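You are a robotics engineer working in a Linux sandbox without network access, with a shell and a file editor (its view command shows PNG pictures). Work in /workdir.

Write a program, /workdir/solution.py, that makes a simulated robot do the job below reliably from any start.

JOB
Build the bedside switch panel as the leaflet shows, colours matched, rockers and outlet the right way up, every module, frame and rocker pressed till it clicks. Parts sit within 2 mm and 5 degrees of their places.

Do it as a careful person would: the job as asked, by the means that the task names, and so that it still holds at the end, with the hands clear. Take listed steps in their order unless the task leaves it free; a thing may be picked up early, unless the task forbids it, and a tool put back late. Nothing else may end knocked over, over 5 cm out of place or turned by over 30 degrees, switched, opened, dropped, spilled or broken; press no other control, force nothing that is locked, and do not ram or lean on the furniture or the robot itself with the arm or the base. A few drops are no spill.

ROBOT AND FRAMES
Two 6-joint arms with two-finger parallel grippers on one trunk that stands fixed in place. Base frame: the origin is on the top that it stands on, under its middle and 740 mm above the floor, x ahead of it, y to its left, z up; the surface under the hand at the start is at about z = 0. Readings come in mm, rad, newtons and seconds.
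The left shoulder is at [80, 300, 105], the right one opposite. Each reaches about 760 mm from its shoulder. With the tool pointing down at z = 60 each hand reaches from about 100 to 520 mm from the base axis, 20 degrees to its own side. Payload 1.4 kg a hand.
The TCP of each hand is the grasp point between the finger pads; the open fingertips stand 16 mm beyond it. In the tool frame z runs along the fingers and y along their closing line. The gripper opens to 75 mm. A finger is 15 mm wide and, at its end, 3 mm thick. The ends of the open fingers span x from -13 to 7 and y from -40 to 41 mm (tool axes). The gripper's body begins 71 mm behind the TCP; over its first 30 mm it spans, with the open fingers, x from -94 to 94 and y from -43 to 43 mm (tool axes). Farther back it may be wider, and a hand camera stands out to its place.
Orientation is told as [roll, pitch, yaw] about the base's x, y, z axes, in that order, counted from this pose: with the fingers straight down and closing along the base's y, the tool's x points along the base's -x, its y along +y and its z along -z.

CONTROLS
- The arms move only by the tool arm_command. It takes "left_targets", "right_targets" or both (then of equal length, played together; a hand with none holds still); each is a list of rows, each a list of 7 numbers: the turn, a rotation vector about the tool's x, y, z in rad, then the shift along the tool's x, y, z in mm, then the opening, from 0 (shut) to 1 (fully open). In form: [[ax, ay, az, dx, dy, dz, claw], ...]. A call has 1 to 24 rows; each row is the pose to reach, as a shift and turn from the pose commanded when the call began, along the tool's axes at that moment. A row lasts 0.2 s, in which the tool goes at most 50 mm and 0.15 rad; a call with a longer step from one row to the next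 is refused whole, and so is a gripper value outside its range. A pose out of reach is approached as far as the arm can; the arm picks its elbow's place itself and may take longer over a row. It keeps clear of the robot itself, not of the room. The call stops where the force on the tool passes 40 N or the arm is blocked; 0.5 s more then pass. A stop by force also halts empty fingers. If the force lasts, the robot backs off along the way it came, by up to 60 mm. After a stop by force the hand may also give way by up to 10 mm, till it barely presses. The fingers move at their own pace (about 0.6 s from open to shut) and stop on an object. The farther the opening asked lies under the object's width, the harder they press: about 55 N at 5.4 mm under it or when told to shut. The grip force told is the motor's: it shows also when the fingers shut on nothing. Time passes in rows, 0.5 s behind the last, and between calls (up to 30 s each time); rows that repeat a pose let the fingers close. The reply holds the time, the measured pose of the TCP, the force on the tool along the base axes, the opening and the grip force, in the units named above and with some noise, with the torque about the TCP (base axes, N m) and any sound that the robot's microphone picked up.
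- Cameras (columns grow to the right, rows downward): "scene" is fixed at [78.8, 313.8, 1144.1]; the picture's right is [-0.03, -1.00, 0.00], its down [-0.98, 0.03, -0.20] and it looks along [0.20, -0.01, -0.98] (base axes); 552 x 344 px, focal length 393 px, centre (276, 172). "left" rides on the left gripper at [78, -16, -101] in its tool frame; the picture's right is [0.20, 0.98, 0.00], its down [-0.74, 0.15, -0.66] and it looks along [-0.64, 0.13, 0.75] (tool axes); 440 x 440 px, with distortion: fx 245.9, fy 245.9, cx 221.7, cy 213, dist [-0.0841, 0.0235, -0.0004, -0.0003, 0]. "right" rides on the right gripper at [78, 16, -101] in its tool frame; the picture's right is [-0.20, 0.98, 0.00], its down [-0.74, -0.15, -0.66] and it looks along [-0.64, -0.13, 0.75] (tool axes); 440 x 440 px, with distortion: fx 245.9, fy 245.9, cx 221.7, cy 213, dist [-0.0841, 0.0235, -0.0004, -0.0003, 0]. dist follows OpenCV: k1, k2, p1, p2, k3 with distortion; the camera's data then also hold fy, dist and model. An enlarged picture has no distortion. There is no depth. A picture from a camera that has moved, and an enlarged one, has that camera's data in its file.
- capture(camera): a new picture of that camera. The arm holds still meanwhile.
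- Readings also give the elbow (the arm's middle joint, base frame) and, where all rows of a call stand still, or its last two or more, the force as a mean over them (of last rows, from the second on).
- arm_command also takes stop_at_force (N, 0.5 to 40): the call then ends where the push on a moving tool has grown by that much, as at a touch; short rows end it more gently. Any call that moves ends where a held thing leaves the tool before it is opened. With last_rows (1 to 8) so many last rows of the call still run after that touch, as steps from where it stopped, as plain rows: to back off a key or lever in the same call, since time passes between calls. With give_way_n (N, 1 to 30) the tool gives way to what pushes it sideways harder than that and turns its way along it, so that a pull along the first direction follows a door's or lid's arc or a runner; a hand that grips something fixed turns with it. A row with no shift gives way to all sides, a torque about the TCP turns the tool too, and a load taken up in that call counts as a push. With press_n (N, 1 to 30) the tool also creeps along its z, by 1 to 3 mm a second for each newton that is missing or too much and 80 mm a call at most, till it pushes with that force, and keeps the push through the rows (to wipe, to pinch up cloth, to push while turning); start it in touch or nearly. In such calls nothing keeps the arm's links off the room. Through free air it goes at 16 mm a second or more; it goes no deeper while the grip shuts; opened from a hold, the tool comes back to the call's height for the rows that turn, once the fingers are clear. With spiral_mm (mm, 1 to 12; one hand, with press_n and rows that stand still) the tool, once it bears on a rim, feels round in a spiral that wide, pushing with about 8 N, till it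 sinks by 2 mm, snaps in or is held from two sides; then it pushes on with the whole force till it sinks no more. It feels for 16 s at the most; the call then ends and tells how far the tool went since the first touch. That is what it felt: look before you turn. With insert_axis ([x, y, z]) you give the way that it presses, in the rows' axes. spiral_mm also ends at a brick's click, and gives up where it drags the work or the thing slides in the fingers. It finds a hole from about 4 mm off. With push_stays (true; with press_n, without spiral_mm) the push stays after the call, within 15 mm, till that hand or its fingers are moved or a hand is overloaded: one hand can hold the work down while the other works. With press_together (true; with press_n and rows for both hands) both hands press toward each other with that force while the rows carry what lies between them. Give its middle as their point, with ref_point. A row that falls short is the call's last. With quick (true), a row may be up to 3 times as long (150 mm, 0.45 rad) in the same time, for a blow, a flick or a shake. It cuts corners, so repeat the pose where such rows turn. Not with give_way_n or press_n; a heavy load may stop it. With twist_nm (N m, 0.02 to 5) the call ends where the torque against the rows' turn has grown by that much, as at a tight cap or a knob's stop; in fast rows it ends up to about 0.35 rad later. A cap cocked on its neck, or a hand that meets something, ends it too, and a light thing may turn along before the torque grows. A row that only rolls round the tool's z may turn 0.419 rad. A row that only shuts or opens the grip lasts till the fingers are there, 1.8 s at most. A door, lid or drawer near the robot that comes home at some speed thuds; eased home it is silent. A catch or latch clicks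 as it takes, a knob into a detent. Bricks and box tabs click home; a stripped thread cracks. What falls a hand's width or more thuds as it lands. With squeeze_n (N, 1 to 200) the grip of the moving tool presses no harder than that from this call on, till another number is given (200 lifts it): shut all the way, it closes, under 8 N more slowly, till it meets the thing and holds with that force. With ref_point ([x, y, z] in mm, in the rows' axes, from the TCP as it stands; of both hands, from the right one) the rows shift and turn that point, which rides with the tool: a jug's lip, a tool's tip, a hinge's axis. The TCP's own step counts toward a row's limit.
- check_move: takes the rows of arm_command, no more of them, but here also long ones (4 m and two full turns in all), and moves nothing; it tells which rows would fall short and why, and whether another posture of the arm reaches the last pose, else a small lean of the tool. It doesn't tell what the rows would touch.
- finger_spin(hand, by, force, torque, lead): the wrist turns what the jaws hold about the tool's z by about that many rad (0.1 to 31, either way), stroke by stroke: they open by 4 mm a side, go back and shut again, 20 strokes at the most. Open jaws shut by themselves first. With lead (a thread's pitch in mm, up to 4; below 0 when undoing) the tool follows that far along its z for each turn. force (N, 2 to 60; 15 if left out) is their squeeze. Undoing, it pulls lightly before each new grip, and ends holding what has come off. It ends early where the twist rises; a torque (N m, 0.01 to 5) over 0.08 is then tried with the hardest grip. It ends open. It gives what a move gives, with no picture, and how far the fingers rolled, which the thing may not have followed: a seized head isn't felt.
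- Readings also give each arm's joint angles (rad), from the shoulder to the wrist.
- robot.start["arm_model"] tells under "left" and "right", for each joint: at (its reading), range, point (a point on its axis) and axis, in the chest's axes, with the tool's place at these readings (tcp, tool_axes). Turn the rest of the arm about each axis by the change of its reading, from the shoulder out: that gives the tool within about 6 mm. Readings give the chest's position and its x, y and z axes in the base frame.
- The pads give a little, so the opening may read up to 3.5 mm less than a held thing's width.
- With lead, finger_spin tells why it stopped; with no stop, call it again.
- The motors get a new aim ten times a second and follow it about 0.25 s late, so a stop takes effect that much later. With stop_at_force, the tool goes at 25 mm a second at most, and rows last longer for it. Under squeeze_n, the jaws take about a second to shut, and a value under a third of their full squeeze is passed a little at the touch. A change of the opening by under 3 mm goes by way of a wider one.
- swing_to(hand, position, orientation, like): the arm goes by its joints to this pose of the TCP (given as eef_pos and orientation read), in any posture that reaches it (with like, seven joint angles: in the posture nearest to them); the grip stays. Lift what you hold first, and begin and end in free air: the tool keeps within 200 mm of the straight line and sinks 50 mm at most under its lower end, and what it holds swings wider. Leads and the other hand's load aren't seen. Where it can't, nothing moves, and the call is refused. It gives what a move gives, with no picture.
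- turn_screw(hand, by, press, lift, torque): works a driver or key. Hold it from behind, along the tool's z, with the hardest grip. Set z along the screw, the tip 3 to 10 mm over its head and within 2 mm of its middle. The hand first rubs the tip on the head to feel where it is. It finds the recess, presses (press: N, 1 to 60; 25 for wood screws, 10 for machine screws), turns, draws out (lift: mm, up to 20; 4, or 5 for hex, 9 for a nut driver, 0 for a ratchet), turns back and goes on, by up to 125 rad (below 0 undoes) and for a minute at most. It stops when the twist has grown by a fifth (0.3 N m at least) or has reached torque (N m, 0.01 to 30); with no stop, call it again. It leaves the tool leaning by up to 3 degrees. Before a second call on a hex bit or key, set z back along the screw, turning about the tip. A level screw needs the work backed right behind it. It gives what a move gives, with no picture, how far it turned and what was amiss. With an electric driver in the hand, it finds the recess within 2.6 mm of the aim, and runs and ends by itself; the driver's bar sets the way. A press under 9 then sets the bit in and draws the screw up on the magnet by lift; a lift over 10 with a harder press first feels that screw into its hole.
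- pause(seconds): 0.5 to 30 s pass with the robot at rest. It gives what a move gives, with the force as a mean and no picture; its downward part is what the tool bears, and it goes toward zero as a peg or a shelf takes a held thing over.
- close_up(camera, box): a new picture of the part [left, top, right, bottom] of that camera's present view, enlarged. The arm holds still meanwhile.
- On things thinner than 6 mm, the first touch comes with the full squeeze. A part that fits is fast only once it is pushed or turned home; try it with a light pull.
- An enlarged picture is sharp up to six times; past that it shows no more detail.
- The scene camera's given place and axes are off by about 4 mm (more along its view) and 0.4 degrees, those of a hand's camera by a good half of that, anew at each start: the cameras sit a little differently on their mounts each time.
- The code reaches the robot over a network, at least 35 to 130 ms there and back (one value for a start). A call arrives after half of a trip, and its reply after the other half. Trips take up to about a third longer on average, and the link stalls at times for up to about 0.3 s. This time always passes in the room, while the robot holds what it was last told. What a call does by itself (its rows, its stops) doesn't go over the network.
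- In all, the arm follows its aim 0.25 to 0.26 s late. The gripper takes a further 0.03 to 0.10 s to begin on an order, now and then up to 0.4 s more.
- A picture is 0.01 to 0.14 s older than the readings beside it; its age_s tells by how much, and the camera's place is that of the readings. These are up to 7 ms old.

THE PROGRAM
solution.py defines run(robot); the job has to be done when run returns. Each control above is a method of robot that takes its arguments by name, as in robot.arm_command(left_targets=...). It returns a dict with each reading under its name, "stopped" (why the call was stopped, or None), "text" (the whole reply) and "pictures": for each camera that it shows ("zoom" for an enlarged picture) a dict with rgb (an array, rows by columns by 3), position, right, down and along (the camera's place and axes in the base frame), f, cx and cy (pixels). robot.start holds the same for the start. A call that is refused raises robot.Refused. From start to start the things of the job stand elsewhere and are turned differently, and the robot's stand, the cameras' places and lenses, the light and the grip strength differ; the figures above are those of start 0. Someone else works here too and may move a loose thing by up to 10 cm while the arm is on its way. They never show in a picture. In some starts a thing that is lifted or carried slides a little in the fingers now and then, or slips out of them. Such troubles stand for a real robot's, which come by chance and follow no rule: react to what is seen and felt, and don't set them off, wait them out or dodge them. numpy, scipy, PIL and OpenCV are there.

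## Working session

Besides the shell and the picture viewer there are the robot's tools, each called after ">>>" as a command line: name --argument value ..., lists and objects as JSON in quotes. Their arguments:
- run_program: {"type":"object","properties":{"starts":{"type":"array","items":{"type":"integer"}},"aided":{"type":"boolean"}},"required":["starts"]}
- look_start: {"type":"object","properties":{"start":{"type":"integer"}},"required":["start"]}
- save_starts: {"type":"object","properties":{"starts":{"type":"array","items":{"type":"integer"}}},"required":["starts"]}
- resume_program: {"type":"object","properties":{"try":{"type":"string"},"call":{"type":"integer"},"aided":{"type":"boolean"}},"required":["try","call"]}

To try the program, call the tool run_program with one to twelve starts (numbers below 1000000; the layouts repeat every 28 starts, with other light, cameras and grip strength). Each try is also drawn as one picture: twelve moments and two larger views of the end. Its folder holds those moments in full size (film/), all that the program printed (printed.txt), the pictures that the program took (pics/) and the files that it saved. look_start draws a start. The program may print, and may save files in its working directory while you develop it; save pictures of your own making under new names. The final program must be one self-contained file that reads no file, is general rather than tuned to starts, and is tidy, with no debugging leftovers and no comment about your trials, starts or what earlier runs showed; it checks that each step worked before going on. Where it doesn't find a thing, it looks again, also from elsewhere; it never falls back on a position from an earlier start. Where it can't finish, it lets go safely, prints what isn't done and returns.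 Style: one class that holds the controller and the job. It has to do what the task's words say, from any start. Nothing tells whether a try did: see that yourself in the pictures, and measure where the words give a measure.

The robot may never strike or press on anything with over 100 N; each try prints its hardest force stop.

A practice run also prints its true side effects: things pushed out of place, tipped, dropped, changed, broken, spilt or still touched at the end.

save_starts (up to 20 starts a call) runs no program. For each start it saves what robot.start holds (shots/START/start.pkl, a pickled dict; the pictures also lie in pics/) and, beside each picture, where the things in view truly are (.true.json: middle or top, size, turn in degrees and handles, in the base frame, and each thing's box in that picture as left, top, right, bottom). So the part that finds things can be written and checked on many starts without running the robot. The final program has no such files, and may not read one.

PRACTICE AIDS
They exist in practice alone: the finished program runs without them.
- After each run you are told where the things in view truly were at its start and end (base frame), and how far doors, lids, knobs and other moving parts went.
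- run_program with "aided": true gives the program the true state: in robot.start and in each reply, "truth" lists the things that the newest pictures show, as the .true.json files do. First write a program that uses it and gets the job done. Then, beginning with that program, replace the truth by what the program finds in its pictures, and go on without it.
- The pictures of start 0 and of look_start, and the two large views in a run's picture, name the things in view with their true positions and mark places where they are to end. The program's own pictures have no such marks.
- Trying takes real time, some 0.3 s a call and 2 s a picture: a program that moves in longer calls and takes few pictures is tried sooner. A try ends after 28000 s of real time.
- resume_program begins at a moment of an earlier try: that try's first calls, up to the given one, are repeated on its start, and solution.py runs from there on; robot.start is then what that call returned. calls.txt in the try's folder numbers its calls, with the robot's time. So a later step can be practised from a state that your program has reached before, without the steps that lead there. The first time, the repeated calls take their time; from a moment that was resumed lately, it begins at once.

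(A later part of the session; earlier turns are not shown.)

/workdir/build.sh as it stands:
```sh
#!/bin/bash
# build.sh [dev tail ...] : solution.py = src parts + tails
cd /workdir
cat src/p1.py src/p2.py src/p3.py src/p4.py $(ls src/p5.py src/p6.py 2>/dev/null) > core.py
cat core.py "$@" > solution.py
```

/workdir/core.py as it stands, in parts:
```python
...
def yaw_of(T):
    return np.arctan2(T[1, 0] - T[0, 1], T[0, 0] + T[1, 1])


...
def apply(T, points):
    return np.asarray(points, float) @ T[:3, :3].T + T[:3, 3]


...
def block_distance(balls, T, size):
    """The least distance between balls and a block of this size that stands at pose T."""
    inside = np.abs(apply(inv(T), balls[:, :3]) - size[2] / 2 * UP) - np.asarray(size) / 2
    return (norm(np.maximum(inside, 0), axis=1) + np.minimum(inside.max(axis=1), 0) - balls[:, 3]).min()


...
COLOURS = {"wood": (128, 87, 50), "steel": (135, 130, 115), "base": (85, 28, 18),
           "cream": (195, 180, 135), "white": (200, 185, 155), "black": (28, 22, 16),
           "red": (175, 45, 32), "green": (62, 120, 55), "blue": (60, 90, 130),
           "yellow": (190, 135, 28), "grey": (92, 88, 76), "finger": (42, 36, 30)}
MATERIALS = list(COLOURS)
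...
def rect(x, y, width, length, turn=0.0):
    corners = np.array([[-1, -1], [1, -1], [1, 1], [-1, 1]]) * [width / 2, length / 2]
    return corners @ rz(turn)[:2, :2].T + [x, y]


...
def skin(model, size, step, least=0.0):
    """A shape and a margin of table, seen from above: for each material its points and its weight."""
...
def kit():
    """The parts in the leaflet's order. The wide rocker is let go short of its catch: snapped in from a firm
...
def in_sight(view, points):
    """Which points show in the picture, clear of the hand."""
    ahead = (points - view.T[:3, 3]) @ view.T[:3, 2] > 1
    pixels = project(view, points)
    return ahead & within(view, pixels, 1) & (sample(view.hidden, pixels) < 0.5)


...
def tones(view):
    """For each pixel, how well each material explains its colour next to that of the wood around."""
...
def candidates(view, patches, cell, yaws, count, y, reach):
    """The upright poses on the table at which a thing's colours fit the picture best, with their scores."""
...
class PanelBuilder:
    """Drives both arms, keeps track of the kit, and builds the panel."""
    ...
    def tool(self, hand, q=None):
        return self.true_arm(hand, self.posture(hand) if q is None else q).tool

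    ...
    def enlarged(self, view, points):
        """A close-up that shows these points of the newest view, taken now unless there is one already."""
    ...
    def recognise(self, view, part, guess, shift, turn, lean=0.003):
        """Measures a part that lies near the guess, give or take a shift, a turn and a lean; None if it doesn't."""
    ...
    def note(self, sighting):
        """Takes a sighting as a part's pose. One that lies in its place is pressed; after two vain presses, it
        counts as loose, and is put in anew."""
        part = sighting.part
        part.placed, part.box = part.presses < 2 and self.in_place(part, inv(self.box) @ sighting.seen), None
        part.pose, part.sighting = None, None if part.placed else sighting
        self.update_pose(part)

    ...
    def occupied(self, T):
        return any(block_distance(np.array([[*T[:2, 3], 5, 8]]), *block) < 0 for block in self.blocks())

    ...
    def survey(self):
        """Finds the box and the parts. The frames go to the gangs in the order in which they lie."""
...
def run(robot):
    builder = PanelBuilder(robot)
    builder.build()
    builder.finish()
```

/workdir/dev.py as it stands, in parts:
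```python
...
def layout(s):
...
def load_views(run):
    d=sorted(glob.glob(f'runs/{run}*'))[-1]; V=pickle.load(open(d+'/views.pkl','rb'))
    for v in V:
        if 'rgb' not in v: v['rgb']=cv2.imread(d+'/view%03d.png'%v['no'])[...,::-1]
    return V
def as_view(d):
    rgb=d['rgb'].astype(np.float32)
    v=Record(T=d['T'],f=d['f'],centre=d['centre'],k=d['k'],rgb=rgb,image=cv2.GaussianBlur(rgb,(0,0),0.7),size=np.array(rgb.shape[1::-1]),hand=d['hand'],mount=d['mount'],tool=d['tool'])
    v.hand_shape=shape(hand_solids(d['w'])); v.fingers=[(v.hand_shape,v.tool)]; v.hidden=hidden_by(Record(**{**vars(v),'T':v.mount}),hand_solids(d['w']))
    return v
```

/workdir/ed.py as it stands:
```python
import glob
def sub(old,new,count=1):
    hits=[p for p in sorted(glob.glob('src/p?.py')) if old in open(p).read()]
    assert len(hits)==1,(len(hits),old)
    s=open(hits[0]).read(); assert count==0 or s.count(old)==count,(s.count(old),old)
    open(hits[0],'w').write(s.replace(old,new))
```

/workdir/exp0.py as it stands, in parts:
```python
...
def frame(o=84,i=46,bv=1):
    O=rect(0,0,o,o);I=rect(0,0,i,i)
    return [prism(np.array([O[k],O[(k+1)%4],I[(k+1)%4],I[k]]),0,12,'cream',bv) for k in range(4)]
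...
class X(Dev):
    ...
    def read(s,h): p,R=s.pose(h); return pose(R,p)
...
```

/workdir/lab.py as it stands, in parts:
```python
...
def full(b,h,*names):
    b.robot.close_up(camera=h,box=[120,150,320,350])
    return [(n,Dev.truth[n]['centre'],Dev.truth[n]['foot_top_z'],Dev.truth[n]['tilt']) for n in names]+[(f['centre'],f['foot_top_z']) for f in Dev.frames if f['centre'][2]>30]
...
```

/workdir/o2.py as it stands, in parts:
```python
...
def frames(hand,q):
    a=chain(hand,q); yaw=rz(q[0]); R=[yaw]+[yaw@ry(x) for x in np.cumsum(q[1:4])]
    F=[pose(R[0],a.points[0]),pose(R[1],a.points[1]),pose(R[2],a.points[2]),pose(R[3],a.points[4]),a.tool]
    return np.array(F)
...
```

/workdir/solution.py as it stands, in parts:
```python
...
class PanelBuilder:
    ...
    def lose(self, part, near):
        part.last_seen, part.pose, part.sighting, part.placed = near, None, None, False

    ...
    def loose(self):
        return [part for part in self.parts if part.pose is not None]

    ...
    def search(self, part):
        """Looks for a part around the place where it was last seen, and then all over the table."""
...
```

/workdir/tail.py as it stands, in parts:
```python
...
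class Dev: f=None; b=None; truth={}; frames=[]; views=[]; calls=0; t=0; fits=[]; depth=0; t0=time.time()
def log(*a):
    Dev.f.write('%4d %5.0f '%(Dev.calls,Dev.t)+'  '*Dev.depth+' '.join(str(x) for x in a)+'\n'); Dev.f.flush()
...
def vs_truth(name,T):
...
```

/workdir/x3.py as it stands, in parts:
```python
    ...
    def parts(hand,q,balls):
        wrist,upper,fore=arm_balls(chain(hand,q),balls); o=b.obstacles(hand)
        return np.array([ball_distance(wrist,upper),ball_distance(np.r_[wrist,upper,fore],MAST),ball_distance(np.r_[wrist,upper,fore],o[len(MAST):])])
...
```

View /workdir/v/o.png

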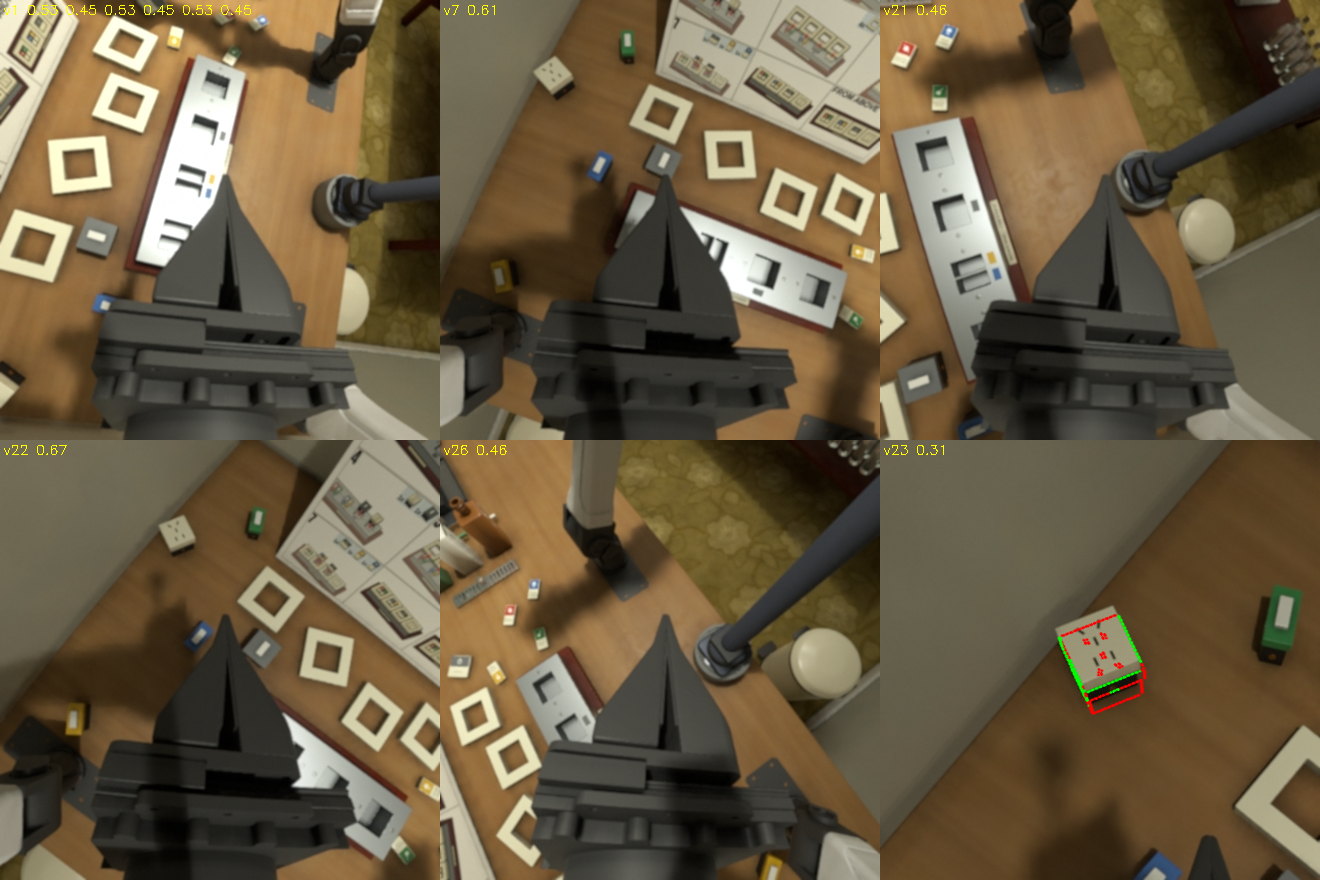

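```bash
cd /workdir && export OMP_NUM_THREADS=1 && sed -n '221,230p' runs/040_start50422/dev.txt | cut -c1-140; cat > a.py <<'E'
from dev import *
V=load_views('040'); parts=kit(); o=parts[5]
for n in (7,22):
    d=V[n]; v=as_view(d); v.T=d['fits'][-1]['eye']; v.tones=tones(v)
    print(n,[(round(float(s),2),T[:2,3].round().tolist(),round(np.degrees(yaw_of(T)))) for s,T in candidates(v,o.skin,3,np.arange(0,2*np.pi,np.pi/12),6,10,440)])
for d in V:
    for f in d['fits']:
        if f['n']==830: print(d['no'],f['guess'][:3,3].round(),round(np.degrees(yaw_of(f['guess']))),f['T'][:3,3].round(),round(np.degrees(yaw_of(f['T']))),round(f['score'],2),np.sqrt(np.diag(f['cov'])).round(2))
E
python3 a.py
```

```text
  23    36     likeness blue module -0.52
  23    36     likeness yellow module 0.84
  23    36     recognise yellow module 1.88 (152 328 2 125deg up 1.00) err 6.9 1.8 -0.2deg foot 0 tilt 0
  23    36     fit v8 n830 score 0.29 len 454 step [6.4 8.7 6.6] [ 0.4 -0.8  0.2]
  23    36     likeness outlet -0.04
  23    36     likeness outlet -0.09
  23    36     likeness outlet -0.07
  23    36     likeness outlet -0.08
  23    36     likeness outlet -0.04
  23    36     recognise outlet None None
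7 [(0.53, [462.0, 365.0], -30), (0.48, [396.0, -28.0], 90), (0.48, [432.0, -67.0], -90), (0.48, [423.0, 77.0], 30), (0.47, [438.0, 41.0], 120), (0.47, [396.0, -67.0], 90)]
22 [(0.52, [462.0, 368.0], -30), (0.5, [123.0, 437.0], 105), (0.48, [426.0, 83.0], 120), (0.48, [441.0, 50.0], 105), (0.47, [435.0, -58.0], -90), (0.47, [399.0, -19.0], 90)]
3 [423.  79.   0.] 105 [428.  76.   4.] 113 0.26 [8.58 8.14 3.02 0.01 0.02 0.15]
3 [453. 175.   0.] 180 [458. 177.   1.] 177 0.31 [7.99 8.85 3.65 0.01 0.02 0.15]
3 [459.  94.   0.] -60 [460.  88.  -0.] -68 0.21 [8.38 9.   3.46 0.01 0.02 0.15]
4 [438.  43.   0.] 105 [440.  48.   3.] 113 0.25 [9.19 8.48 3.16 0.01 0.02 0.15]
8 [462. 364.   0.] -30 [468. 373.   7.] -30 0.29 [6.14 6.09 4.05 0.01 0.01 0.15]
15 [ 435. -269.    0.] -120 [ 442. -274.  -14.] -127 0.3 [6.8  6.07 4.15 0.01 0.01 0.15]
16 [ 468. -149.    0.] 0 [ 466. -151.    0.] -7 0.24 [6.28 6.15 3.61 0.01 0.01 0.15]
23 [462. 369.   0.] -30 [468. 377.   4.] -29 0.31 [5.73 5.38 2.44 0.01 0.01 0.15]
29 [432. 212.   0.] -105 [444. 206.   2.] -94 0.2 [5.78 5.77 3.06 0.01 0.01 0.15]
```

```bash
cd /workdir && export OMP_NUM_THREADS=1 && for r in 026 027 036 038; do ls runs/${r}_*/view000.png | wc -l; done; for d in runs/02[67]_* runs/03[68]_*; do awk '/ take /{exit} / scan v/{n++} END{printf "%d ", n}' $d/dev.txt; done; echo; grep -l " search " runs/02[67]_*/dev.txt runs/03[68]_*/dev.txt | wc -l; nproc
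cat > h8.py <<'E'
"""candidates benchmark on survey overviews"""
from dev import *
import multiprocessing as mp
parts=kit()
def variants(p):
    yield 'now',p.skin,np.arange(0,2*np.pi/len(p.turns),np.pi/12)
    if p.name=='outlet': yield 'plain',skin(p.shape,p.size,2.0,0.05),np.arange(0,np.pi/2,np.pi/12)
def job(run):
    V=load_views(run); s=int(run.split('start')[1]); L=layout(s); out=[]
    for d in V:
        if d['load']: break
        if d['f']>300 or not d['fits']: continue
        nxt=V[d['no']+1] if d['no']+1<len(V) else d
        v=as_view(d)
        if np.allclose(nxt['q'],d['q'],atol=2e-3): v.tool=nxt['tool']; v.T=v.tool@d['mount']
        else: continue
        v.tones=tones(v)
        for p in parts:
            if p.kind=='frame' or p.name not in L: continue
            T=L[p.name]; corners=apply(T,np.c_[rect(0,0,*np.add(p.size[:2],10)),np.full(4,p.face)])
            if not in_sight(v,corners).all(): continue
            for name,sk,yaws in variants(p):
                C=candidates(v,sk,3,yaws,6,L['box'][1,3],440); e=[norm(G[:2,3]-T[:2,3]) for _,G in C]; k=int(np.argmin(e))
                out.append((run,d['no'],p.name,name,k,e[k],float(C[k][0]),norm(T[:2,3]-v.T[:2,3]),sum(c[0]>0.42 for c in C)))
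    return out
if __name__=='__main__':
    runs=[os.path.basename(d) for d in sorted(glob.glob('runs/03[68]_*')+glob.glob('runs/040_*')+glob.glob('runs/027_*'))]
    with mp.Pool(2) as P: R=sum(P.map(job,runs),[])
    pickle.dump(R,open('h8.pkl','wb'))
    for key in sorted({r[2:4] for r in R}):
        X=np.array([r[4:] for r in R if r[2:4]==key and r[7]<380]); ok=(X[:,1]<30)&(X[:,2]>0.42)
        print(key,len(X),'found %.2f'%ok.mean(),'err pct',np.percentile(X[ok,1],[50,90,100]).round(),'score',np.percentile(X[X[:,1]<30,2],[0,10,50]).round(2),'rank max',X[ok,0].max(),'n>thr %.1f'%X[:,4].mean())
E
time python3 h8.py
```

```text
12
12
12
12
4 4 4 3 9 9 5 4 4 4 6 3 9 9 4 4 5 3 4 10 6 4 12 4 4 12 11 4 4 12 6 4 9 4 9 4 12 4 4 9 9 4 3 4 6 6 3 11 
17
1
('blue module', 'now') 71 found 1.00 err pct [ 3.  7. 14.] score [0.53 0.55 0.58] rank max 0.0 n>thr 1.1
('blue rocker', 'now') 45 found 0.93 err pct [ 3.  9. 15.] score [0.37 0.58 0.67] rank max 0.0 n>thr 1.0
('green module', 'now') 65 found 1.00 err pct [ 4.  8. 13.] score [0.59 0.63 0.68] rank max 0.0 n>thr 1.2
('green rocker', 'now') 61 found 1.00 err pct [ 4.  9. 16.] score [0.66 0.71 0.73] rank max 0.0 n>thr 1.2
('grey module', 'now') 63 found 1.00 err pct [ 3.  7. 14.] score [0.63 0.66 0.71] rank max 1.0 n>thr 6.0
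('grey rocker', 'now') 55 found 1.00 err pct [ 4.  7. 20.] score [0.64 0.68 0.72] rank max 3.0 n>thr 6.0
('outlet', 'now') 64 found 0.98 err pct [19. 25. 29.] score [0.42 0.47 0.52] rank max 4.0 n>thr 5.9
('outlet', 'plain') 64 found 0.86 err pct [ 6. 12. 17.] score [0.58 0.61 0.64] rank max 5.0 n>thr 6.0
('red module', 'now') 57 found 1.00 err pct [3. 7. 9.] score [0.6  0.63 0.67] rank max 0.0 n>thr 1.2
('red rocker', 'now') 49 found 1.00 err pct [3. 6. 9.] score [0.54 0.61 0.66] rank max 0.0 n>thr 1.1
('yellow module', 'now') 47 found 1.00 err pct [ 4.  8. 10.] score [0.62 0.63 0.65] rank max 0.0 n>thr 1.2
('yellow rocker', 'now') 68 found 0.97 err pct [ 3.  8. 15.] score [0.35 0.67 0.7 ] rank max 0.0 n>thr 1.0
real	1m39.135s
user	3m12.847s
sys	0m2.820s
```

```bash
cd /workdir && for d in runs/027_* runs/03[68]_*; do awk -v d=${d##*start} '/ take /{exit} / scan v/{n++} / note /{k++; if(n>4) s=s" "$4"-"$5"@"n} END{if(n>4) printf "%s n=%d found=%d%s\n", d,n,k,s}' $d/dev.txt; done; grep -n "candidates(\|skin" src/*.py | cut -c1-170
```

```text
68 n=9 found=15 outlet-2.33@7 yellow-module@9
69 n=9 found=15 outlet-2.23@9 yellow-module@9
72 n=5 found=15 red-rocker@5
75 n=10 found=15 outlet-2.24@10
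76 n=6 found=15 outlet-2.41@6 yellow-module@6
78 n=12 found=14
104 n=12 found=14 yellow-module@6
106 n=11 found=15 outlet-2.23@11
82 n=12 found=14 yellow-module@5
83 n=6 found=15 outlet-2.00@6
89 n=9 found=15 blue-rocker@9
97 n=9 found=15 yellow-module@9
110 n=12 found=14
124 n=9 found=15 outlet-2.38@7 yellow-module@9
125 n=9 found=15 outlet-2.45@9 yellow-module@9
131 n=6 found=15 outlet-2.05@6
132 n=6 found=15 outlet-2.25@6 yellow-module@6
134 n=11 found=15 outlet-2.10@11
src/p2.py:78:def skin(model, size, step, least=0.0):
src/p2.py:221:                  skin=skin(model, size, 1.0 if name == "outlet" else 2.0), surface=surface(model, size),
src/p3.py:56:def edge_candidates(view, pixels, normals, contrast, reach):
src/p3.py:101:        offsets, weights = edge_candidates(view, pixels, normals, contrast, reach)
src/p3.py:175:    points = np.concatenate([points for _, points, _ in part.skin])
src/p3.py:176:    expected = np.concatenate([[list(COLOURS.values())[material]] * len(points) for material, points, _ in part.skin])
src/p3.py:186:def candidates(view, patches, cell, yaws, count, y, reach):
src/p5.py:86:        guesses = candidates(view, skin(model, BOX_SIZE, 3.0, 0.05), 6, yaws, 3, view.T[1, 3], 520)
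src/p5.py:175:            for score, guess in candidates(view, part.skin, 3, yaws, 6, self.box[1, 3], 440):
```

```bash
cd /workdir && export OMP_NUM_THREADS=1 && cp -r src old/src_037 && python3 - <<'E'
from ed import sub
sub('''                  skin=skin(model, size, 1.0 if name == "outlet" else 2.0), surface=surface(model, size),
                  push=push, pose=None, sighting=None, last_seen=None, tried=[], box=None, presses=0, removals=0,
                  placed=False, seated=False)''','''                  skin=skin(model, size, 2.0, 0.04), pattern=skin(model, size, 1.0 if name == "outlet" else 2.0),
                  surface=surface(model, size), push=push, pose=None, sighting=None, last_seen=None, tried=[],
                  box=None, presses=0, removals=0, placed=False, seated=False)''')
sub('''    """A shape and a margin of table, seen from above: for each material its points and its weight."""''',
    '''    """A shape and a margin of table, seen from above: the points and the weight of each material that has
    more than the least share."""''')
sub('''    points = np.concatenate([points for _, points, _ in part.skin])
    expected = np.concatenate([[list(COLOURS.values())[material]] * len(points) for material, points, _ in part.skin])''',
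'''    points = np.concatenate([points for _, points, _ in part.pattern])
    expected = np.concatenate([[COLOURS[MATERIALS[material]]] * len(points) for material, points, _ in part.pattern])''')
sub('''        sightings = []
        for part in [part for part in missing if part.kind != "frame"] + frames[:1]:
            yaws = np.arange(0, 2 * np.pi / len(part.turns), np.pi / 12)
            for score, guess in candidates(view, part.skin, 3, yaws, 6, self.box[1, 3], 440):
                corners = apply(guess, np.c_[rect(0, 0, *np.add(part.size[:2], 10)), np.full(4, part.face)])
                if score > 0.42 and not self.occupied(guess) and in_sight(view, corners).all():
                    sightings.append(self.recognise(self.enlarged(view, corners), part, guess, 4, 0.15))
        for sighting in sorted(filter(None, sightings), key=lambda sighting: -sighting.merit):
            if sighting.part.kind == "frame":
                sighting.part = next((frame for frame in frames if frame.pose is None), frames[0])
            if sighting.part.pose is None and not self.occupied(sighting.seen):
                self.note(sighting)
''','''        for group in (frames[:1], [part for part in missing if part.kind != "frame"]):
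            sightings = [self.recognise(self.enlarged(view, rim), part, guess, 4, 0.15)
                         for part in group for guess, rim in self.guesses(view, part)]
            for sighting in sorted(filter(None, sightings), key=lambda sighting: -sighting.merit):
                if sighting.part.kind == "frame":
                    sighting.part = next((frame for frame in frames if frame.pose is None), frames[0])
                if sighting.part.pose is None and not self.occupied(sighting.seen):
                    self.note(sighting)
''')
sub('''    def scan(self, view):''','''    def guesses(self, view, part):
        """The likeliest poses, free and in full view, in which a part stands on the table, with its rim there."""
        yaws = np.arange(0, 2 * np.pi / len(part.turns), np.pi / 12)
        rim = np.c_[rect(0, 0, *np.add(part.size[:2], 10)), np.full(4, part.face)]
        return [(T, apply(T, rim)) for score, T in candidates(view, part.skin, 3, yaws, 24, self.box[1, 3], 440)
                if score > 0.42 and not self.occupied(T) and in_sight(view, apply(T, rim)).all()][:5]

    def scan(self, view):''')
E
./build.sh && cp old/solution_037.py solution.py && awk 'length>120' core.py | wc -l
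cat > h9.py <<'E'
"""rank of the true candidate among free ones"""
from dev import *
import multiprocessing as mp
parts=kit()
def job(run):
    V=load_views(run); s=int(run.split('start')[1]); L=layout(s); out=[]; false=[]
    for d in V:
        if d['load']: break
        if d['f']>300 or not d['fits']: continue
        nxt=V[d['no']+1] if d['no']+1<len(V) else d
        v=as_view(d)
        if np.allclose(nxt['q'],d['q'],atol=2e-3): v.tool=nxt['tool']; v.T=v.tool@d['mount']
        else: continue
        v.tones=tones(v)
        rim=lambda p,T: apply(T,np.c_[rect(0,0,*np.add(p.size[:2],10)),np.full(4,p.face)])
        B=[(L['box'],(380,120,52))]+[(L[p.name],p.size) for p in parts if p.kind=='frame' and p.name in L and in_sight(v,rim(p,L[p.name])).all()]
        for p in parts:
            if p.name not in ('outlet','grey module','grey rocker','frame 1') or p.name not in L: continue
            T=L[p.name]
            C=[(s,G) for s,G in candidates(v,p.skin,3,np.arange(0,2*np.pi/len(p.turns),np.pi/12),24,L['box'][1,3],440) if s>0.42 and in_sight(v,rim(p,G)).all() and not any(block_distance(np.array([[*G[:2,3],5,8]]),*b)<0 for b in (B[:1] if p.kind=='frame' else B))]
            e=[norm(G[:2,3]-T[:2,3]) for _,G in C]
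            false.append((p.name,len(C)))
            if in_sight(v,rim(p,T)).all() and norm(T[:2,3]-v.T[:2,3])<380:
                k=int(np.argmin(e)) if e else 99
                out.append((p.name,k if e and e[k]<25 else 99,float(C[k][0]) if e else 0))
    return out,false
if __name__=='__main__':
    runs=[os.path.basename(d) for d in sorted(glob.glob('runs/03[68]_*')+glob.glob('runs/040_*')+glob.glob('runs/027_*'))]
    with mp.Pool(2) as P: R=P.map(job,runs)
    O=sum((r[0] for r in R),[]); F=sum((r[1] for r in R),[])
    from collections import Counter
    for n in sorted({o[0] for o in O}): print(n,sorted(Counter(o[1] for o in O if o[0]==n).items()),'min score %.2f'%min(o[2] for o in O if o[0]==n),'tested/view %.1f'%np.mean([min(f[1],5) for f in F if f[0]==n]))
E
time python3 h9.py
```

```text
0
frame 1 [(0, 11), (1, 9), (2, 29), (3, 14)] min score 0.61 tested/view 4.3
grey module [(0, 54), (1, 9)] min score 0.63 tested/view 4.5
grey rocker [(0, 53), (3, 1), (99, 1)] min score 0.46 tested/view 4.3
outlet [(0, 47), (1, 11), (2, 2), (3, 3), (99, 1)] min score 0.49 tested/view 4.5
real	1m20.020s
user	2m36.109s
sys	0m1.896s
```

```bash
cd /workdir && cat > x8.py <<'E'


def _survey_only(self):
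    self.survey()
    for p in self.parts: log('END', p.name, vs_truth(p.name, p.pose))
    print('missing', [p.name for p in self.parts if p.pose is None], 'views', len(Dev.views))
PanelBuilder.build=_survey_only
PanelBuilder.finish=lambda self: None
E
./build.sh tail.py x8.py
```

```text
(no output)
```

>>> run_program --starts '[50422,78,104,82,110,75,69,124]' --aided true

```text
start 50422: the program ran to its end; ended at 76 s after 44 calls; force stops 0; side effects: none; picture: runs/041_start50422/film.png
truly, at the start (base frame, mm): switch box middle [290.0, 10.0, 26.0], turned -90.0 degrees; red switch module middle [139.0, 186.0, 18.0], turned -176.0 degrees; do-not-disturb rocker middle [305.0, -316.0, 5.0], turned 145.0 degrees; green switch module middle [574.0, 297.0, 18.0], turned 115.0 degrees; make-up-room rocker middle [271.0, -229.0, 5.0], turned 165.0 degrees; blue switch module middle [353.0, 253.0, 18.0], turned -94.0 degrees; bed lamp rocker middle [234.0, -338.0, 5.0], turned 145.0 degrees; desk lamp rocker middle [383.0, -221.0, 5.0], turned 4.0 degrees; grey switch module middle [397.0, 164.0, 18.0], turned -94.0 degrees; master rocker middle [446.0, -281.0, 5.0], turned 143.0 degrees; outlet module middle [468.0, 386.0, 18.0], turned 152.0 degrees; cover frame middle [481.0, 198.0, 6.0], turned -93.0 degrees; cover frame middle [458.0, 64.0, 6.0], turned 113.0 degrees; cover frame middle [423.0, -59.0, 6.0], turned -93.0 degrees; cover frame middle [457.0, -168.0, 6.0], turned -96.0 degrees; drip grid middle [322.0, -423.0, 13.0], turned 0.0 degrees
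truly, at the end (base frame, mm): switch box middle [290.0, 10.0, 26.0], turned -90.0 degrees; red switch module middle [139.0, 186.0, 18.0], turned -176.0 degrees; do-not-disturb rocker middle [305.0, -316.0, 5.0], turned 145.0 degrees; green switch module middle [574.0, 297.0, 18.0], turned 115.0 degrees; make-up-room rocker middle [271.0, -229.0, 5.0], turned 165.0 degrees; blue switch module middle [353.0, 253.0, 18.0], turned -94.0 degrees; bed lamp rocker middle [234.0, -338.0, 5.0], turned 145.0 degrees; yellow switch module middle [145.0, 326.0, 18.0], turned -55.0 degrees; desk lamp rocker middle [383.0, -221.0, 5.0], turned 4.0 degrees; grey switch module middle [397.0, 164.0, 18.0], turned -94.0 degrees; master rocker middle [446.0, -281.0, 5.0], turned 143.0 degrees; outlet module middle [468.0, 386.0, 18.0], turned 152.0 degrees; cover frame middle [481.0, 198.0, 6.0], turned -93.0 degrees; cover frame middle [458.0, 64.0, 6.0], turned 113.0 degrees; cover frame middle [423.0, -59.0, 6.0], turned -93.0 degrees; cover frame middle [457.0, -168.0, 6.0], turned -96.0 degrees
missing [] views 21

start 78: the program ran to its end; ended at 74 s after 44 calls; force stops 0; side effects: none; picture: runs/041_start78/film.png
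truly, at the start (base frame, mm): switch box middle [290.0, 10.0, 26.0], turned -90.0 degrees; red switch module middle [139.0, 186.0, 18.0], turned -176.0 degrees; do-not-disturb rocker middle [305.0, -316.0, 5.0], turned 145.0 degrees; green switch module middle [574.0, 297.0, 18.0], turned 115.0 degrees; make-up-room rocker middle [271.0, -229.0, 5.0], turned 165.0 degrees; blue switch module middle [353.0, 253.0, 18.0], turned -94.0 degrees; bed lamp rocker middle [234.0, -338.0, 5.0], turned 145.0 degrees; yellow switch module middle [145.0, 326.0, 18.0], turned -55.0 degrees; desk lamp rocker middle [383.0, -221.0, 5.0], turned 4.0 degrees; grey switch module middle [397.0, 164.0, 18.0], turned -94.0 degrees; master rocker middle [446.0, -281.0, 5.0], turned 143.0 degrees; outlet module middle [468.0, 386.0, 18.0], turned 152.0 degrees; cover frame middle [481.0, 198.0, 6.0], turned -93.0 degrees; cover frame middle [458.0, 64.0, 6.0], turned 113.0 degrees; cover frame middle [423.0, -59.0, 6.0], turned -93.0 degrees; cover frame middle [457.0, -168.0, 6.0], turned -96.0 degrees
truly, at the end (base frame, mm): switch box middle [290.0, 10.0, 26.0], turned -90.0 degrees; red switch module middle [139.0, 186.0, 18.0], turned -176.0 degrees; do-not-disturb rocker middle [305.0, -316.0, 5.0], turned 145.0 degrees; green switch module middle [574.0, 297.0, 18.0], turned 115.0 degrees; make-up-room rocker middle [271.0, -229.0, 5.0], turned 165.0 degrees; blue switch module middle [353.0, 253.0, 18.0], turned -94.0 degrees; bed lamp rocker middle [234.0, -338.0, 5.0], turned 145.0 degrees; yellow switch module middle [145.0, 326.0, 18.0], turned -55.0 degrees; desk lamp rocker middle [383.0, -221.0, 5.0], turned 4.0 degrees; grey switch module middle [397.0, 164.0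, 18.0], turned -94.0 degrees; master rocker middle [446.0, -281.0, 5.0], turned 143.0 degrees; outlet module middle [468.0, 386.0, 18.0], turned 152.0 degrees; cover frame middle [481.0, 198.0, 6.0], turned -93.0 degrees; cover frame middle [458.0, 64.0, 6.0], turned 113.0 degrees; cover frame middle [423.0, -59.0, 6.0], turned -93.0 degrees; cover frame middle [457.0, -168.0, 6.0], turned -96.0 degrees
missing [] views 21

start 104: the program ran to its end; ended at 102 s after 54 calls; force stops 0; side effects: none; picture: runs/041_start104/film.png
truly, at the start (base frame, mm): switch box middle [270.0, 93.0, 26.0], turned -93.0 degrees; red switch module middle [240.0, 329.0, 18.0], turned -115.0 degrees; do-not-disturb rocker middle [373.0, -268.0, 5.0], turned -149.0 degrees; green switch module middle [291.0, 389.0, 18.0], turned -78.0 degrees; make-up-room rocker middle [123.0, -5.0, 5.0], turned 77.0 degrees; blue switch module middle [575.0, 361.0, 18.0], turned 0.0 degrees; bed lamp rocker middle [85.0, -177.0, 5.0], turned -163.0 degrees; yellow switch module middle [165.0, 435.0, 18.0], turned 57.0 degrees; desk lamp rocker middle [283.0, -178.0, 5.0], turned -31.0 degrees; grey switch module middle [354.0, 348.0, 18.0], turned -94.0 degrees; master rocker middle [477.0, -178.0, 5.0], turned -91.0 degrees; outlet module middle [430.0, 411.0, 18.0], turned -119.0 degrees; cover frame middle [437.0, 282.0, 6.0], turned -90.0 degrees; cover frame middle [436.0, 180.0, 6.0], turned -90.0 degrees; cover frame middle [430.0, 61.0, 6.0], turned -101.0 degrees; cover frame middle [412.0, -63.0, 6.0], turned -92.0 degrees
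truly, at the end (base frame, mm): switch box middle [270.0, 93.0, 26.0], turned -93.0 degrees; red switch module middle [240.0, 329.0, 18.0], turned -115.0 degrees; do-not-disturb rocker middle [373.0, -268.0, 5.0], turned -149.0 degrees; green switch module middle [291.0, 389.0, 18.0], turned -78.0 degrees; make-up-room rocker middle [123.0, -5.0, 5.0], turned 77.0 degrees; blue switch module middle [575.0, 361.0, 18.0], turned 0.0 degrees; bed lamp rocker middle [85.0, -177.0, 5.0], turned -163.0 degrees; yellow switch module middle [165.0, 435.0, 18.0], turned 57.0 degrees; desk lamp rocker middle [283.0, -178.0, 5.0], turned -31.0 degrees; grey switch module middle [354.0, 348.0, 18.0], turned -94.0 degrees; master rocker middle [477.0, -178.0, 5.0], turned -91.0 degrees; outlet module middle [430.0, 411.0, 18.0], turned -119.0 degrees; cover frame middle [437.0, 282.0, 6.0], turned -90.0 degrees; cover frame middle [436.0, 180.0, 6.0], turned -90.0 degrees; cover frame middle [430.0, 61.0, 6.0], turned -101.0 degrees; cover frame middle [412.0, -63.0, 6.0], turned -92.0 degrees
missing [] views 21

start 82: the program ran to its end; ended at 86 s after 46 calls; force stops 0; side effects: none; picture: runs/041_start82/film.png
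truly, at the start (base frame, mm): switch box middle [275.0, 103.0, 26.0], turned -92.0 degrees; red switch module middle [245.0, 337.0, 18.0], turned -72.0 degrees; do-not-disturb rocker middle [328.0, -221.0, 5.0], turned -173.0 degrees; green switch module middle [557.0, 350.0, 18.0], turned 166.0 degrees; make-up-room rocker middle [98.0, -25.0, 5.0], turned 4.0 degrees; blue switch module middle [450.0, 377.0, 18.0], turned -114.0 degrees; bed lamp rocker middle [103.0, -162.0, 5.0], turned 24.0 degrees; yellow switch module middle [202.0, 448.0, 18.0], turned -123.0 degrees; desk lamp rocker middle [245.0, -142.0, 5.0], turned 24.0 degrees; grey switch module middle [277.0, 400.0, 18.0], turned -105.0 degrees; master rocker middle [396.0, -227.0, 5.0], turned 16.0 degrees; outlet module middle [303.0, 482.0, 18.0], turned -81.0 degrees; cover frame middle [472.0, 289.0, 6.0], turned -162.0 degrees; cover frame middle [411.0, 160.0, 6.0], turned -6.0 degrees; cover frame middle [437.0, 39.0, 6.0], turned -87.0 degrees; cover frame middle [434.0, -77.0, 6.0], turned -76.0 degrees
truly, at the end (base frame, mm): switch box middle [275.0, 103.0, 26.0], turned -92.0 degrees; red switch module middle [245.0, 337.0, 18.0], turned -72.0 degrees; do-not-disturb rocker middle [328.0, -221.0, 5.0], turned -173.0 degrees; green switch module middle [557.0, 350.0, 18.0], turned 166.0 degrees; make-up-room rocker middle [98.0, -25.0, 5.0], turned 4.0 degrees; blue switch module middle [450.0, 377.0, 18.0], turned -114.0 degrees; bed lamp rocker middle [103.0, -162.0, 5.0], turned 24.0 degrees; yellow switch module middle [202.0, 448.0, 18.0], turned -123.0 degrees; desk lamp rocker middle [245.0, -142.0, 5.0], turned 24.0 degrees; grey switch module middle [277.0, 400.0,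 18.0], turned -105.0 degrees; master rocker middle [396.0, -227.0, 5.0], turned 16.0 degrees; outlet module middle [303.0, 482.0, 18.0], turned -81.0 degrees; cover frame middle [472.0, 289.0, 6.0], turned -162.0 degrees; cover frame middle [411.0, 160.0, 6.0], turned -6.0 degrees; cover frame middle [437.0, 39.0, 6.0], turned -87.0 degrees; cover frame middle [434.0, -77.0, 6.0], turned -76.0 degrees
missing [] views 18

start 110: the program ran to its end; ended at 41 s after 27 calls; force stops 0; side effects: none; picture: runs/041_start110/film.png
truly, at the start (base frame, mm): switch box middle [275.0, 103.0, 26.0], turned -92.0 degrees; red switch module middle [245.0, 337.0, 18.0], turned -72.0 degrees; do-not-disturb rocker middle [328.0, -221.0, 5.0], turned -173.0 degrees; green switch module middle [557.0, 350.0, 18.0], turned 166.0 degrees; make-up-room rocker middle [98.0, -25.0, 5.0], turned 4.0 degrees; blue switch module middle [450.0, 377.0, 18.0], turned -114.0 degrees; bed lamp rocker middle [103.0, -162.0, 5.0], turned 24.0 degrees; desk lamp rocker middle [245.0, -142.0, 5.0], turned 24.0 degrees; grey switch module middle [277.0, 400.0, 18.0], turned -105.0 degrees; master rocker middle [396.0, -227.0, 5.0], turned 16.0 degrees; outlet module middle [303.0, 482.0, 18.0], turned -81.0 degrees; cover frame middle [472.0, 289.0, 6.0], turned -162.0 degrees; cover frame middle [411.0, 160.0, 6.0], turned -6.0 degrees; cover frame middle [437.0, 39.0, 6.0], turned -87.0 degrees; cover frame middle [434.0, -77.0, 6.0], turned -76.0 degrees; body wash bottle middle [412.0, -395.0, 65.0], turned -90.0 degrees
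truly, at the end (base frame, mm): switch box middle [275.0, 103.0, 26.0], turned -92.0 degrees; red switch module middle [245.0, 337.0, 18.0], turned -72.0 degrees; do-not-disturb rocker middle [328.0, -221.0, 5.0], turned -173.0 degrees; green switch module middle [557.0, 350.0, 18.0], turned 166.0 degrees; make-up-room rocker middle [98.0, -25.0, 5.0], turned 4.0 degrees; blue switch module middle [450.0, 377.0, 18.0], turned -114.0 degrees; bed lamp rocker middle [103.0, -162.0, 5.0], turned 24.0 degrees; yellow switch module middle [202.0, 448.0, 18.0], turned -123.0 degrees; desk lamp rocker middle [245.0, -142.0, 5.0], turned 24.0 degrees; grey switch module middle [277.0, 400.0, 18.0], turned -105.0 degrees; master rocker middle [396.0, -227.0, 5.0], turned 16.0 degrees; outlet module middle [303.0, 482.0, 18.0], turned -81.0 degrees; cover frame middle [472.0, 289.0, 6.0], turned -162.0 degrees; cover frame middle [411.0, 160.0, 6.0], turned -6.0 degrees; cover frame middle [437.0, 39.0, 6.0], turned -87.0 degrees; cover frame middle [434.0, -77.0, 6.0], turned -76.0 degrees
missing [] views 14

start 75: the program ran to its end; ended at 61 s after 41 calls; force stops 0; side effects: none; picture: runs/041_start75/film.png
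truly, at the start (base frame, mm): switch box middle [297.0, 16.0, 26.0], turned -88.0 degrees; red switch module middle [203.0, 272.0, 18.0], turned -112.0 degrees; do-not-disturb rocker middle [355.0, -324.0, 5.0], turned -40.0 degrees; green switch module middle [398.0, 286.0, 18.0], turned 25.0 degrees; make-up-room rocker middle [153.0, -167.0, 5.0], turned -147.0 degrees; blue switch module middle [504.0, 292.0, 18.0], turned 131.0 degrees; bed lamp rocker middle [263.0, -275.0, 5.0], turned -97.0 degrees; yellow switch module middle [263.0, 355.0, 18.0], turned 56.0 degrees; desk lamp rocker middle [386.0, -255.0, 5.0], turned -26.0 degrees; grey switch module middle [317.0, 283.0, 18.0], turned -55.0 degrees; master rocker middle [495.0, -297.0, 5.0], turned -59.0 degrees; outlet module middle [355.0, 384.0, 18.0], turned -122.0 degrees; cover frame middle [446.0, 181.0, 6.0], turned 22.0 degrees; cover frame middle [424.0, 67.0, 6.0], turned -90.0 degrees; cover frame middle [454.0, -43.0, 6.0], turned -74.0 degrees; cover frame middle [455.0, -153.0, 6.0], turned -91.0 degrees
truly, at the end (base frame, mm): switch box middle [297.0, 16.0, 26.0], turned -88.0 degrees; red switch module middle [203.0, 272.0, 18.0], turned -112.0 degrees; do-not-disturb rocker middle [355.0, -324.0, 5.0], turned -40.0 degrees; green switch module middle [398.0, 286.0, 18.0], turned 25.0 degrees; make-up-room rocker middle [153.0, -167.0, 5.0], turned -147.0 degrees; blue switch module middle [504.0, 292.0, 18.0], turned 131.0 degrees; bed lamp rocker middle [263.0, -275.0, 5.0], turned -97.0 degrees; yellow switch module middle [263.0, 355.0, 18.0], turned 56.0 degrees; desk lamp rocker middle [386.0, -255.0, 5.0], turned -26.0 degrees; grey switch module middle [317.0, 283.0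, 18.0], turned -55.0 degrees; master rocker middle [495.0, -297.0, 5.0], turned -59.0 degrees; outlet module middle [355.0, 384.0, 18.0], turned -122.0 degrees; cover frame middle [446.0, 181.0, 6.0], turned 22.0 degrees; cover frame middle [424.0, 67.0, 6.0], turned -90.0 degrees; cover frame middle [454.0, -43.0, 6.0], turned -74.0 degrees; cover frame middle [455.0, -153.0, 6.0], turned -91.0 degrees
missing [] views 22

start 69: the program ran to its end; ended at 122 s after 70 calls; force stops 0; side effects: none; picture: runs/041_start69/film.png
truly, at the start (base frame, mm): switch box middle [285.0, 119.0, 26.0], turned -92.0 degrees; red switch module middle [235.0, 358.0, 18.0], turned 33.0 degrees; do-not-disturb rocker middle [381.0, -266.0, 5.0], turned 113.0 degrees; green switch module middle [441.0, 461.0, 18.0], turned -73.0 degrees; make-up-room rocker middle [297.0, -189.0, 5.0], turned -53.0 degrees; blue switch module middle [455.0, 363.0, 18.0], turned 62.0 degrees; bed lamp rocker middle [250.0, -127.0, 5.0], turned 100.0 degrees; yellow switch module middle [66.0, 477.0, 18.0], turned 128.0 degrees; desk lamp rocker middle [355.0, -153.0, 5.0], turned -166.0 degrees; grey switch module middle [355.0, 402.0, 18.0], turned -83.0 degrees; master rocker middle [554.0, -148.0, 5.0], turned 111.0 degrees; outlet module middle [285.0, 473.0, 18.0], turned 81.0 degrees; cover frame middle [425.0, 279.0, 6.0], turned -98.0 degrees; cover frame middle [437.0, 168.0, 6.0], turned -90.0 degrees; cover frame middle [440.0, 53.0, 6.0], turned 116.0 degrees; cover frame middle [437.0, -62.0, 6.0], turned -90.0 degrees
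truly, at the end (base frame, mm): switch box middle [285.0, 119.0, 26.0], turned -92.0 degrees; red switch module middle [235.0, 358.0, 18.0], turned 33.0 degrees; do-not-disturb rocker middle [381.0, -266.0, 5.0], turned 113.0 degrees; green switch module middle [441.0, 461.0, 18.0], turned -73.0 degrees; blue switch module middle [455.0, 363.0, 18.0], turned 62.0 degrees; yellow switch module middle [66.0, 477.0, 18.0], turned 128.0 degrees; grey switch module middle [355.0, 402.0, 18.0], turned -83.0 degrees; outlet module middle [285.0, 473.0, 18.0], turned 81.0 degrees; cover frame middle [425.0, 279.0, 6.0], turned -98.0 degrees; cover frame middle [437.0, 168.0, 6.0], turned -90.0 degrees; cover frame middle [440.0, 53.0, 6.0], turned 116.0 degrees; cover frame middle [437.0, -62.0, 6.0], turned -90.0 degrees; leaflet middle [643.0, 152.0, 133.0], turned -91.0 degrees; conditioner bottle middle [332.0, -395.0, 65.0], turned -90.0 degrees
missing [] views 29

start 124: the program ran to its end; ended at 130 s after 72 calls; force stops 0; side effects: none; picture: runs/041_start124/film.png
truly, at the start (base frame, mm): switch box middle [297.0, 110.0, 26.0], turned -90.0 degrees; red switch module middle [189.0, 397.0, 18.0], turned 87.0 degrees; do-not-disturb rocker middle [368.0, -244.0, 5.0], turned -72.0 degrees; green switch module middle [455.0, 450.0, 18.0], turned -105.0 degrees; make-up-room rocker middle [121.0, -71.0, 5.0], turned -129.0 degrees; blue switch module middle [478.0, 361.0, 18.0], turned 95.0 degrees; bed lamp rocker middle [243.0, -169.0, 5.0], turned 22.0 degrees; yellow switch module middle [100.0, 474.0, 18.0], turned -8.0 degrees; desk lamp rocker middle [312.0, -167.0, 5.0], turned 115.0 degrees; grey switch module middle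 [328.0, 383.0, 18.0], turned -95.0 degrees; master rocker middle [465.0, -173.0, 5.0], turned -74.0 degrees; outlet module middle [335.0, 451.0, 18.0], turned -90.0 degrees; cover frame middle [451.0, 281.0, 6.0], turned -75.0 degrees; cover frame middle [460.0, 163.0, 6.0], turned -96.0 degrees; cover frame middle [437.0, 53.0, 6.0], turned -90.0 degrees; cover frame middle [450.0, -63.0, 6.0], turned 61.0 degrees
truly, at the end (base frame, mm): switch box middle [297.0, 110.0, 26.0], turned -90.0 degrees; red switch module middle [189.0, 397.0, 18.0], turned 87.0 degrees; do-not-disturb rocker middle [368.0, -244.0, 5.0], turned -72.0 degrees; green switch module middle [455.0, 450.0, 18.0], turned -105.0 degrees; make-up-room rocker middle [121.0, -71.0, 5.0], turned -129.0 degrees; blue switch module middle [478.0, 361.0, 18.0], turned 95.0 degrees; bed lamp rocker middle [243.0, -169.0, 5.0], turned 22.0 degrees; yellow switch module middle [100.0, 474.0, 18.0], turned -8.0 degrees; desk lamp rocker middle [312.0, -167.0, 5.0], turned 115.0 degrees; grey switch module middle [328.0, 383.0, 18.0], turned -95.0 degrees; master rocker middle [465.0, -173.0, 5.0], turned -74.0 degrees; outlet module middle [335.0, 451.0, 18.0], turned -90.0 degrees; cover frame middle [451.0, 281.0, 6.0], turned -75.0 degrees; cover frame middle [460.0, 163.0, 6.0], turned -96.0 degrees; cover frame middle [437.0, 53.0, 6.0], turned -90.0 degrees; cover frame middle [450.0, -63.0, 6.0], turned 61.0 degrees
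missing [] views 31
```

```bash
cd /workdir && cp old/solution_037.py solution.py; for d in runs/041_*; do awk -v d=${d##*start} '/ scan v/{n++} / note /{k++; if(n>4||$4=="outlet") s=s" "$4"-"$5"@"n} END{printf "%s n=%d found=%d%s\n", d,n,k,s}' $d/dev.txt; done
python3 - <<'E'
import re,glob
bad=[];n=0;near=[]
for f in glob.glob('runs/041_*/dev.txt')+glob.glob('runs/03[68]_*/dev.txt'):
    L=open(f).read().split('\n'); sc=[];lk=[]
    for l in L:
        if ' take ' in l: break
        m=re.search(r'fit v\d+ n\d+ score (\S+)',l)
        if m: sc.append(float(m[1]))
        m=re.search(r'likeness (.*) (\S+)$',l)
        if m: lk.append((m[1],float(m[2])))
        if ' scan ' in l: sc=[];lk=[]
        m=re.search(r'recognise (.*?) (None|\d\.\d\d) ',l)
        if m:
            n+=1; e=re.search(r'err (\S+) (\S+) (\S+)deg',l)
            if e and (abs(float(e[1]))>22 or abs(float(e[2]))>22 or abs(float(e[3]))>10): bad.append((f[5:-8],l[12:110]))
            if m[2]=='None' and sc: near.append((max(sc),max([v for k,v in lk if k==m[1]] or [0]),m[1],f[5:-8]))
            sc=[];lk=[]
print(n,len(bad)); [print(b) for b in bad[:10]]
print(sorted([x for x in near if x[0]>0.33 and x[1]>0.3],key=lambda x:-2*x[0]-x[1])[:10])
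E
```

```text
104 n=6 found=15 outlet-2.53@2 yellow-module@6
110 n=2 found=15 outlet-2.18@2
124 n=9 found=15 outlet-2.36@2 yellow-module@9
50422 n=4 found=15 outlet-2.00@2
69 n=9 found=15 outlet-2.14@2 yellow-module@9
75 n=3 found=15 outlet-2.29@2
78 n=4 found=15 outlet-2.22@2
82 n=5 found=15 outlet-2.20@2 yellow-module@5
1309 1
('038_start128', '   recognise yellow rocker 1.34 (280 653 -1 177deg up 1.00) err -77.9 577.2 -78.0deg foot 0 tilt 0')
[(0.35, 0.62, 'green rocker', '036_start91'), (0.36, 0.42, 'yellow rocker', '036_start91')]
```

```bash
cd /workdir && python3 - <<'E'
from ed import sub
sub('''        """Looks for a part around the place where it was last seen, and then all over the table."""''',
'''        """Looks for a part around the place where it was last seen, and then all over the table.

        If that fails, it may have been taken for another, so the weakly recognised parts are sought anew.
        """''')
sub('''        raise RuntimeError("it is nowhere to be seen")''','''        for other in self.loose():
            if other.kind != "frame" and other.sighting and other.sighting.merit < 1.6:
                self.lose(other, apply(other.pose, other.middle))
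        raise RuntimeError("it is nowhere to be seen")''')
E
./build.sh && awk 'length>120' solution.py | wc -l && python3 -c "import solution; print(len(solution.kit()))" && (python3 -m pyflakes solution.py 2>&1 | head -5); diff old/solution_037.py solution.py | grep -c '^[<>]'; cp solution.py old/solution_042.py
```

```text
0
15
python3.13: No module named pyflakes
48
```

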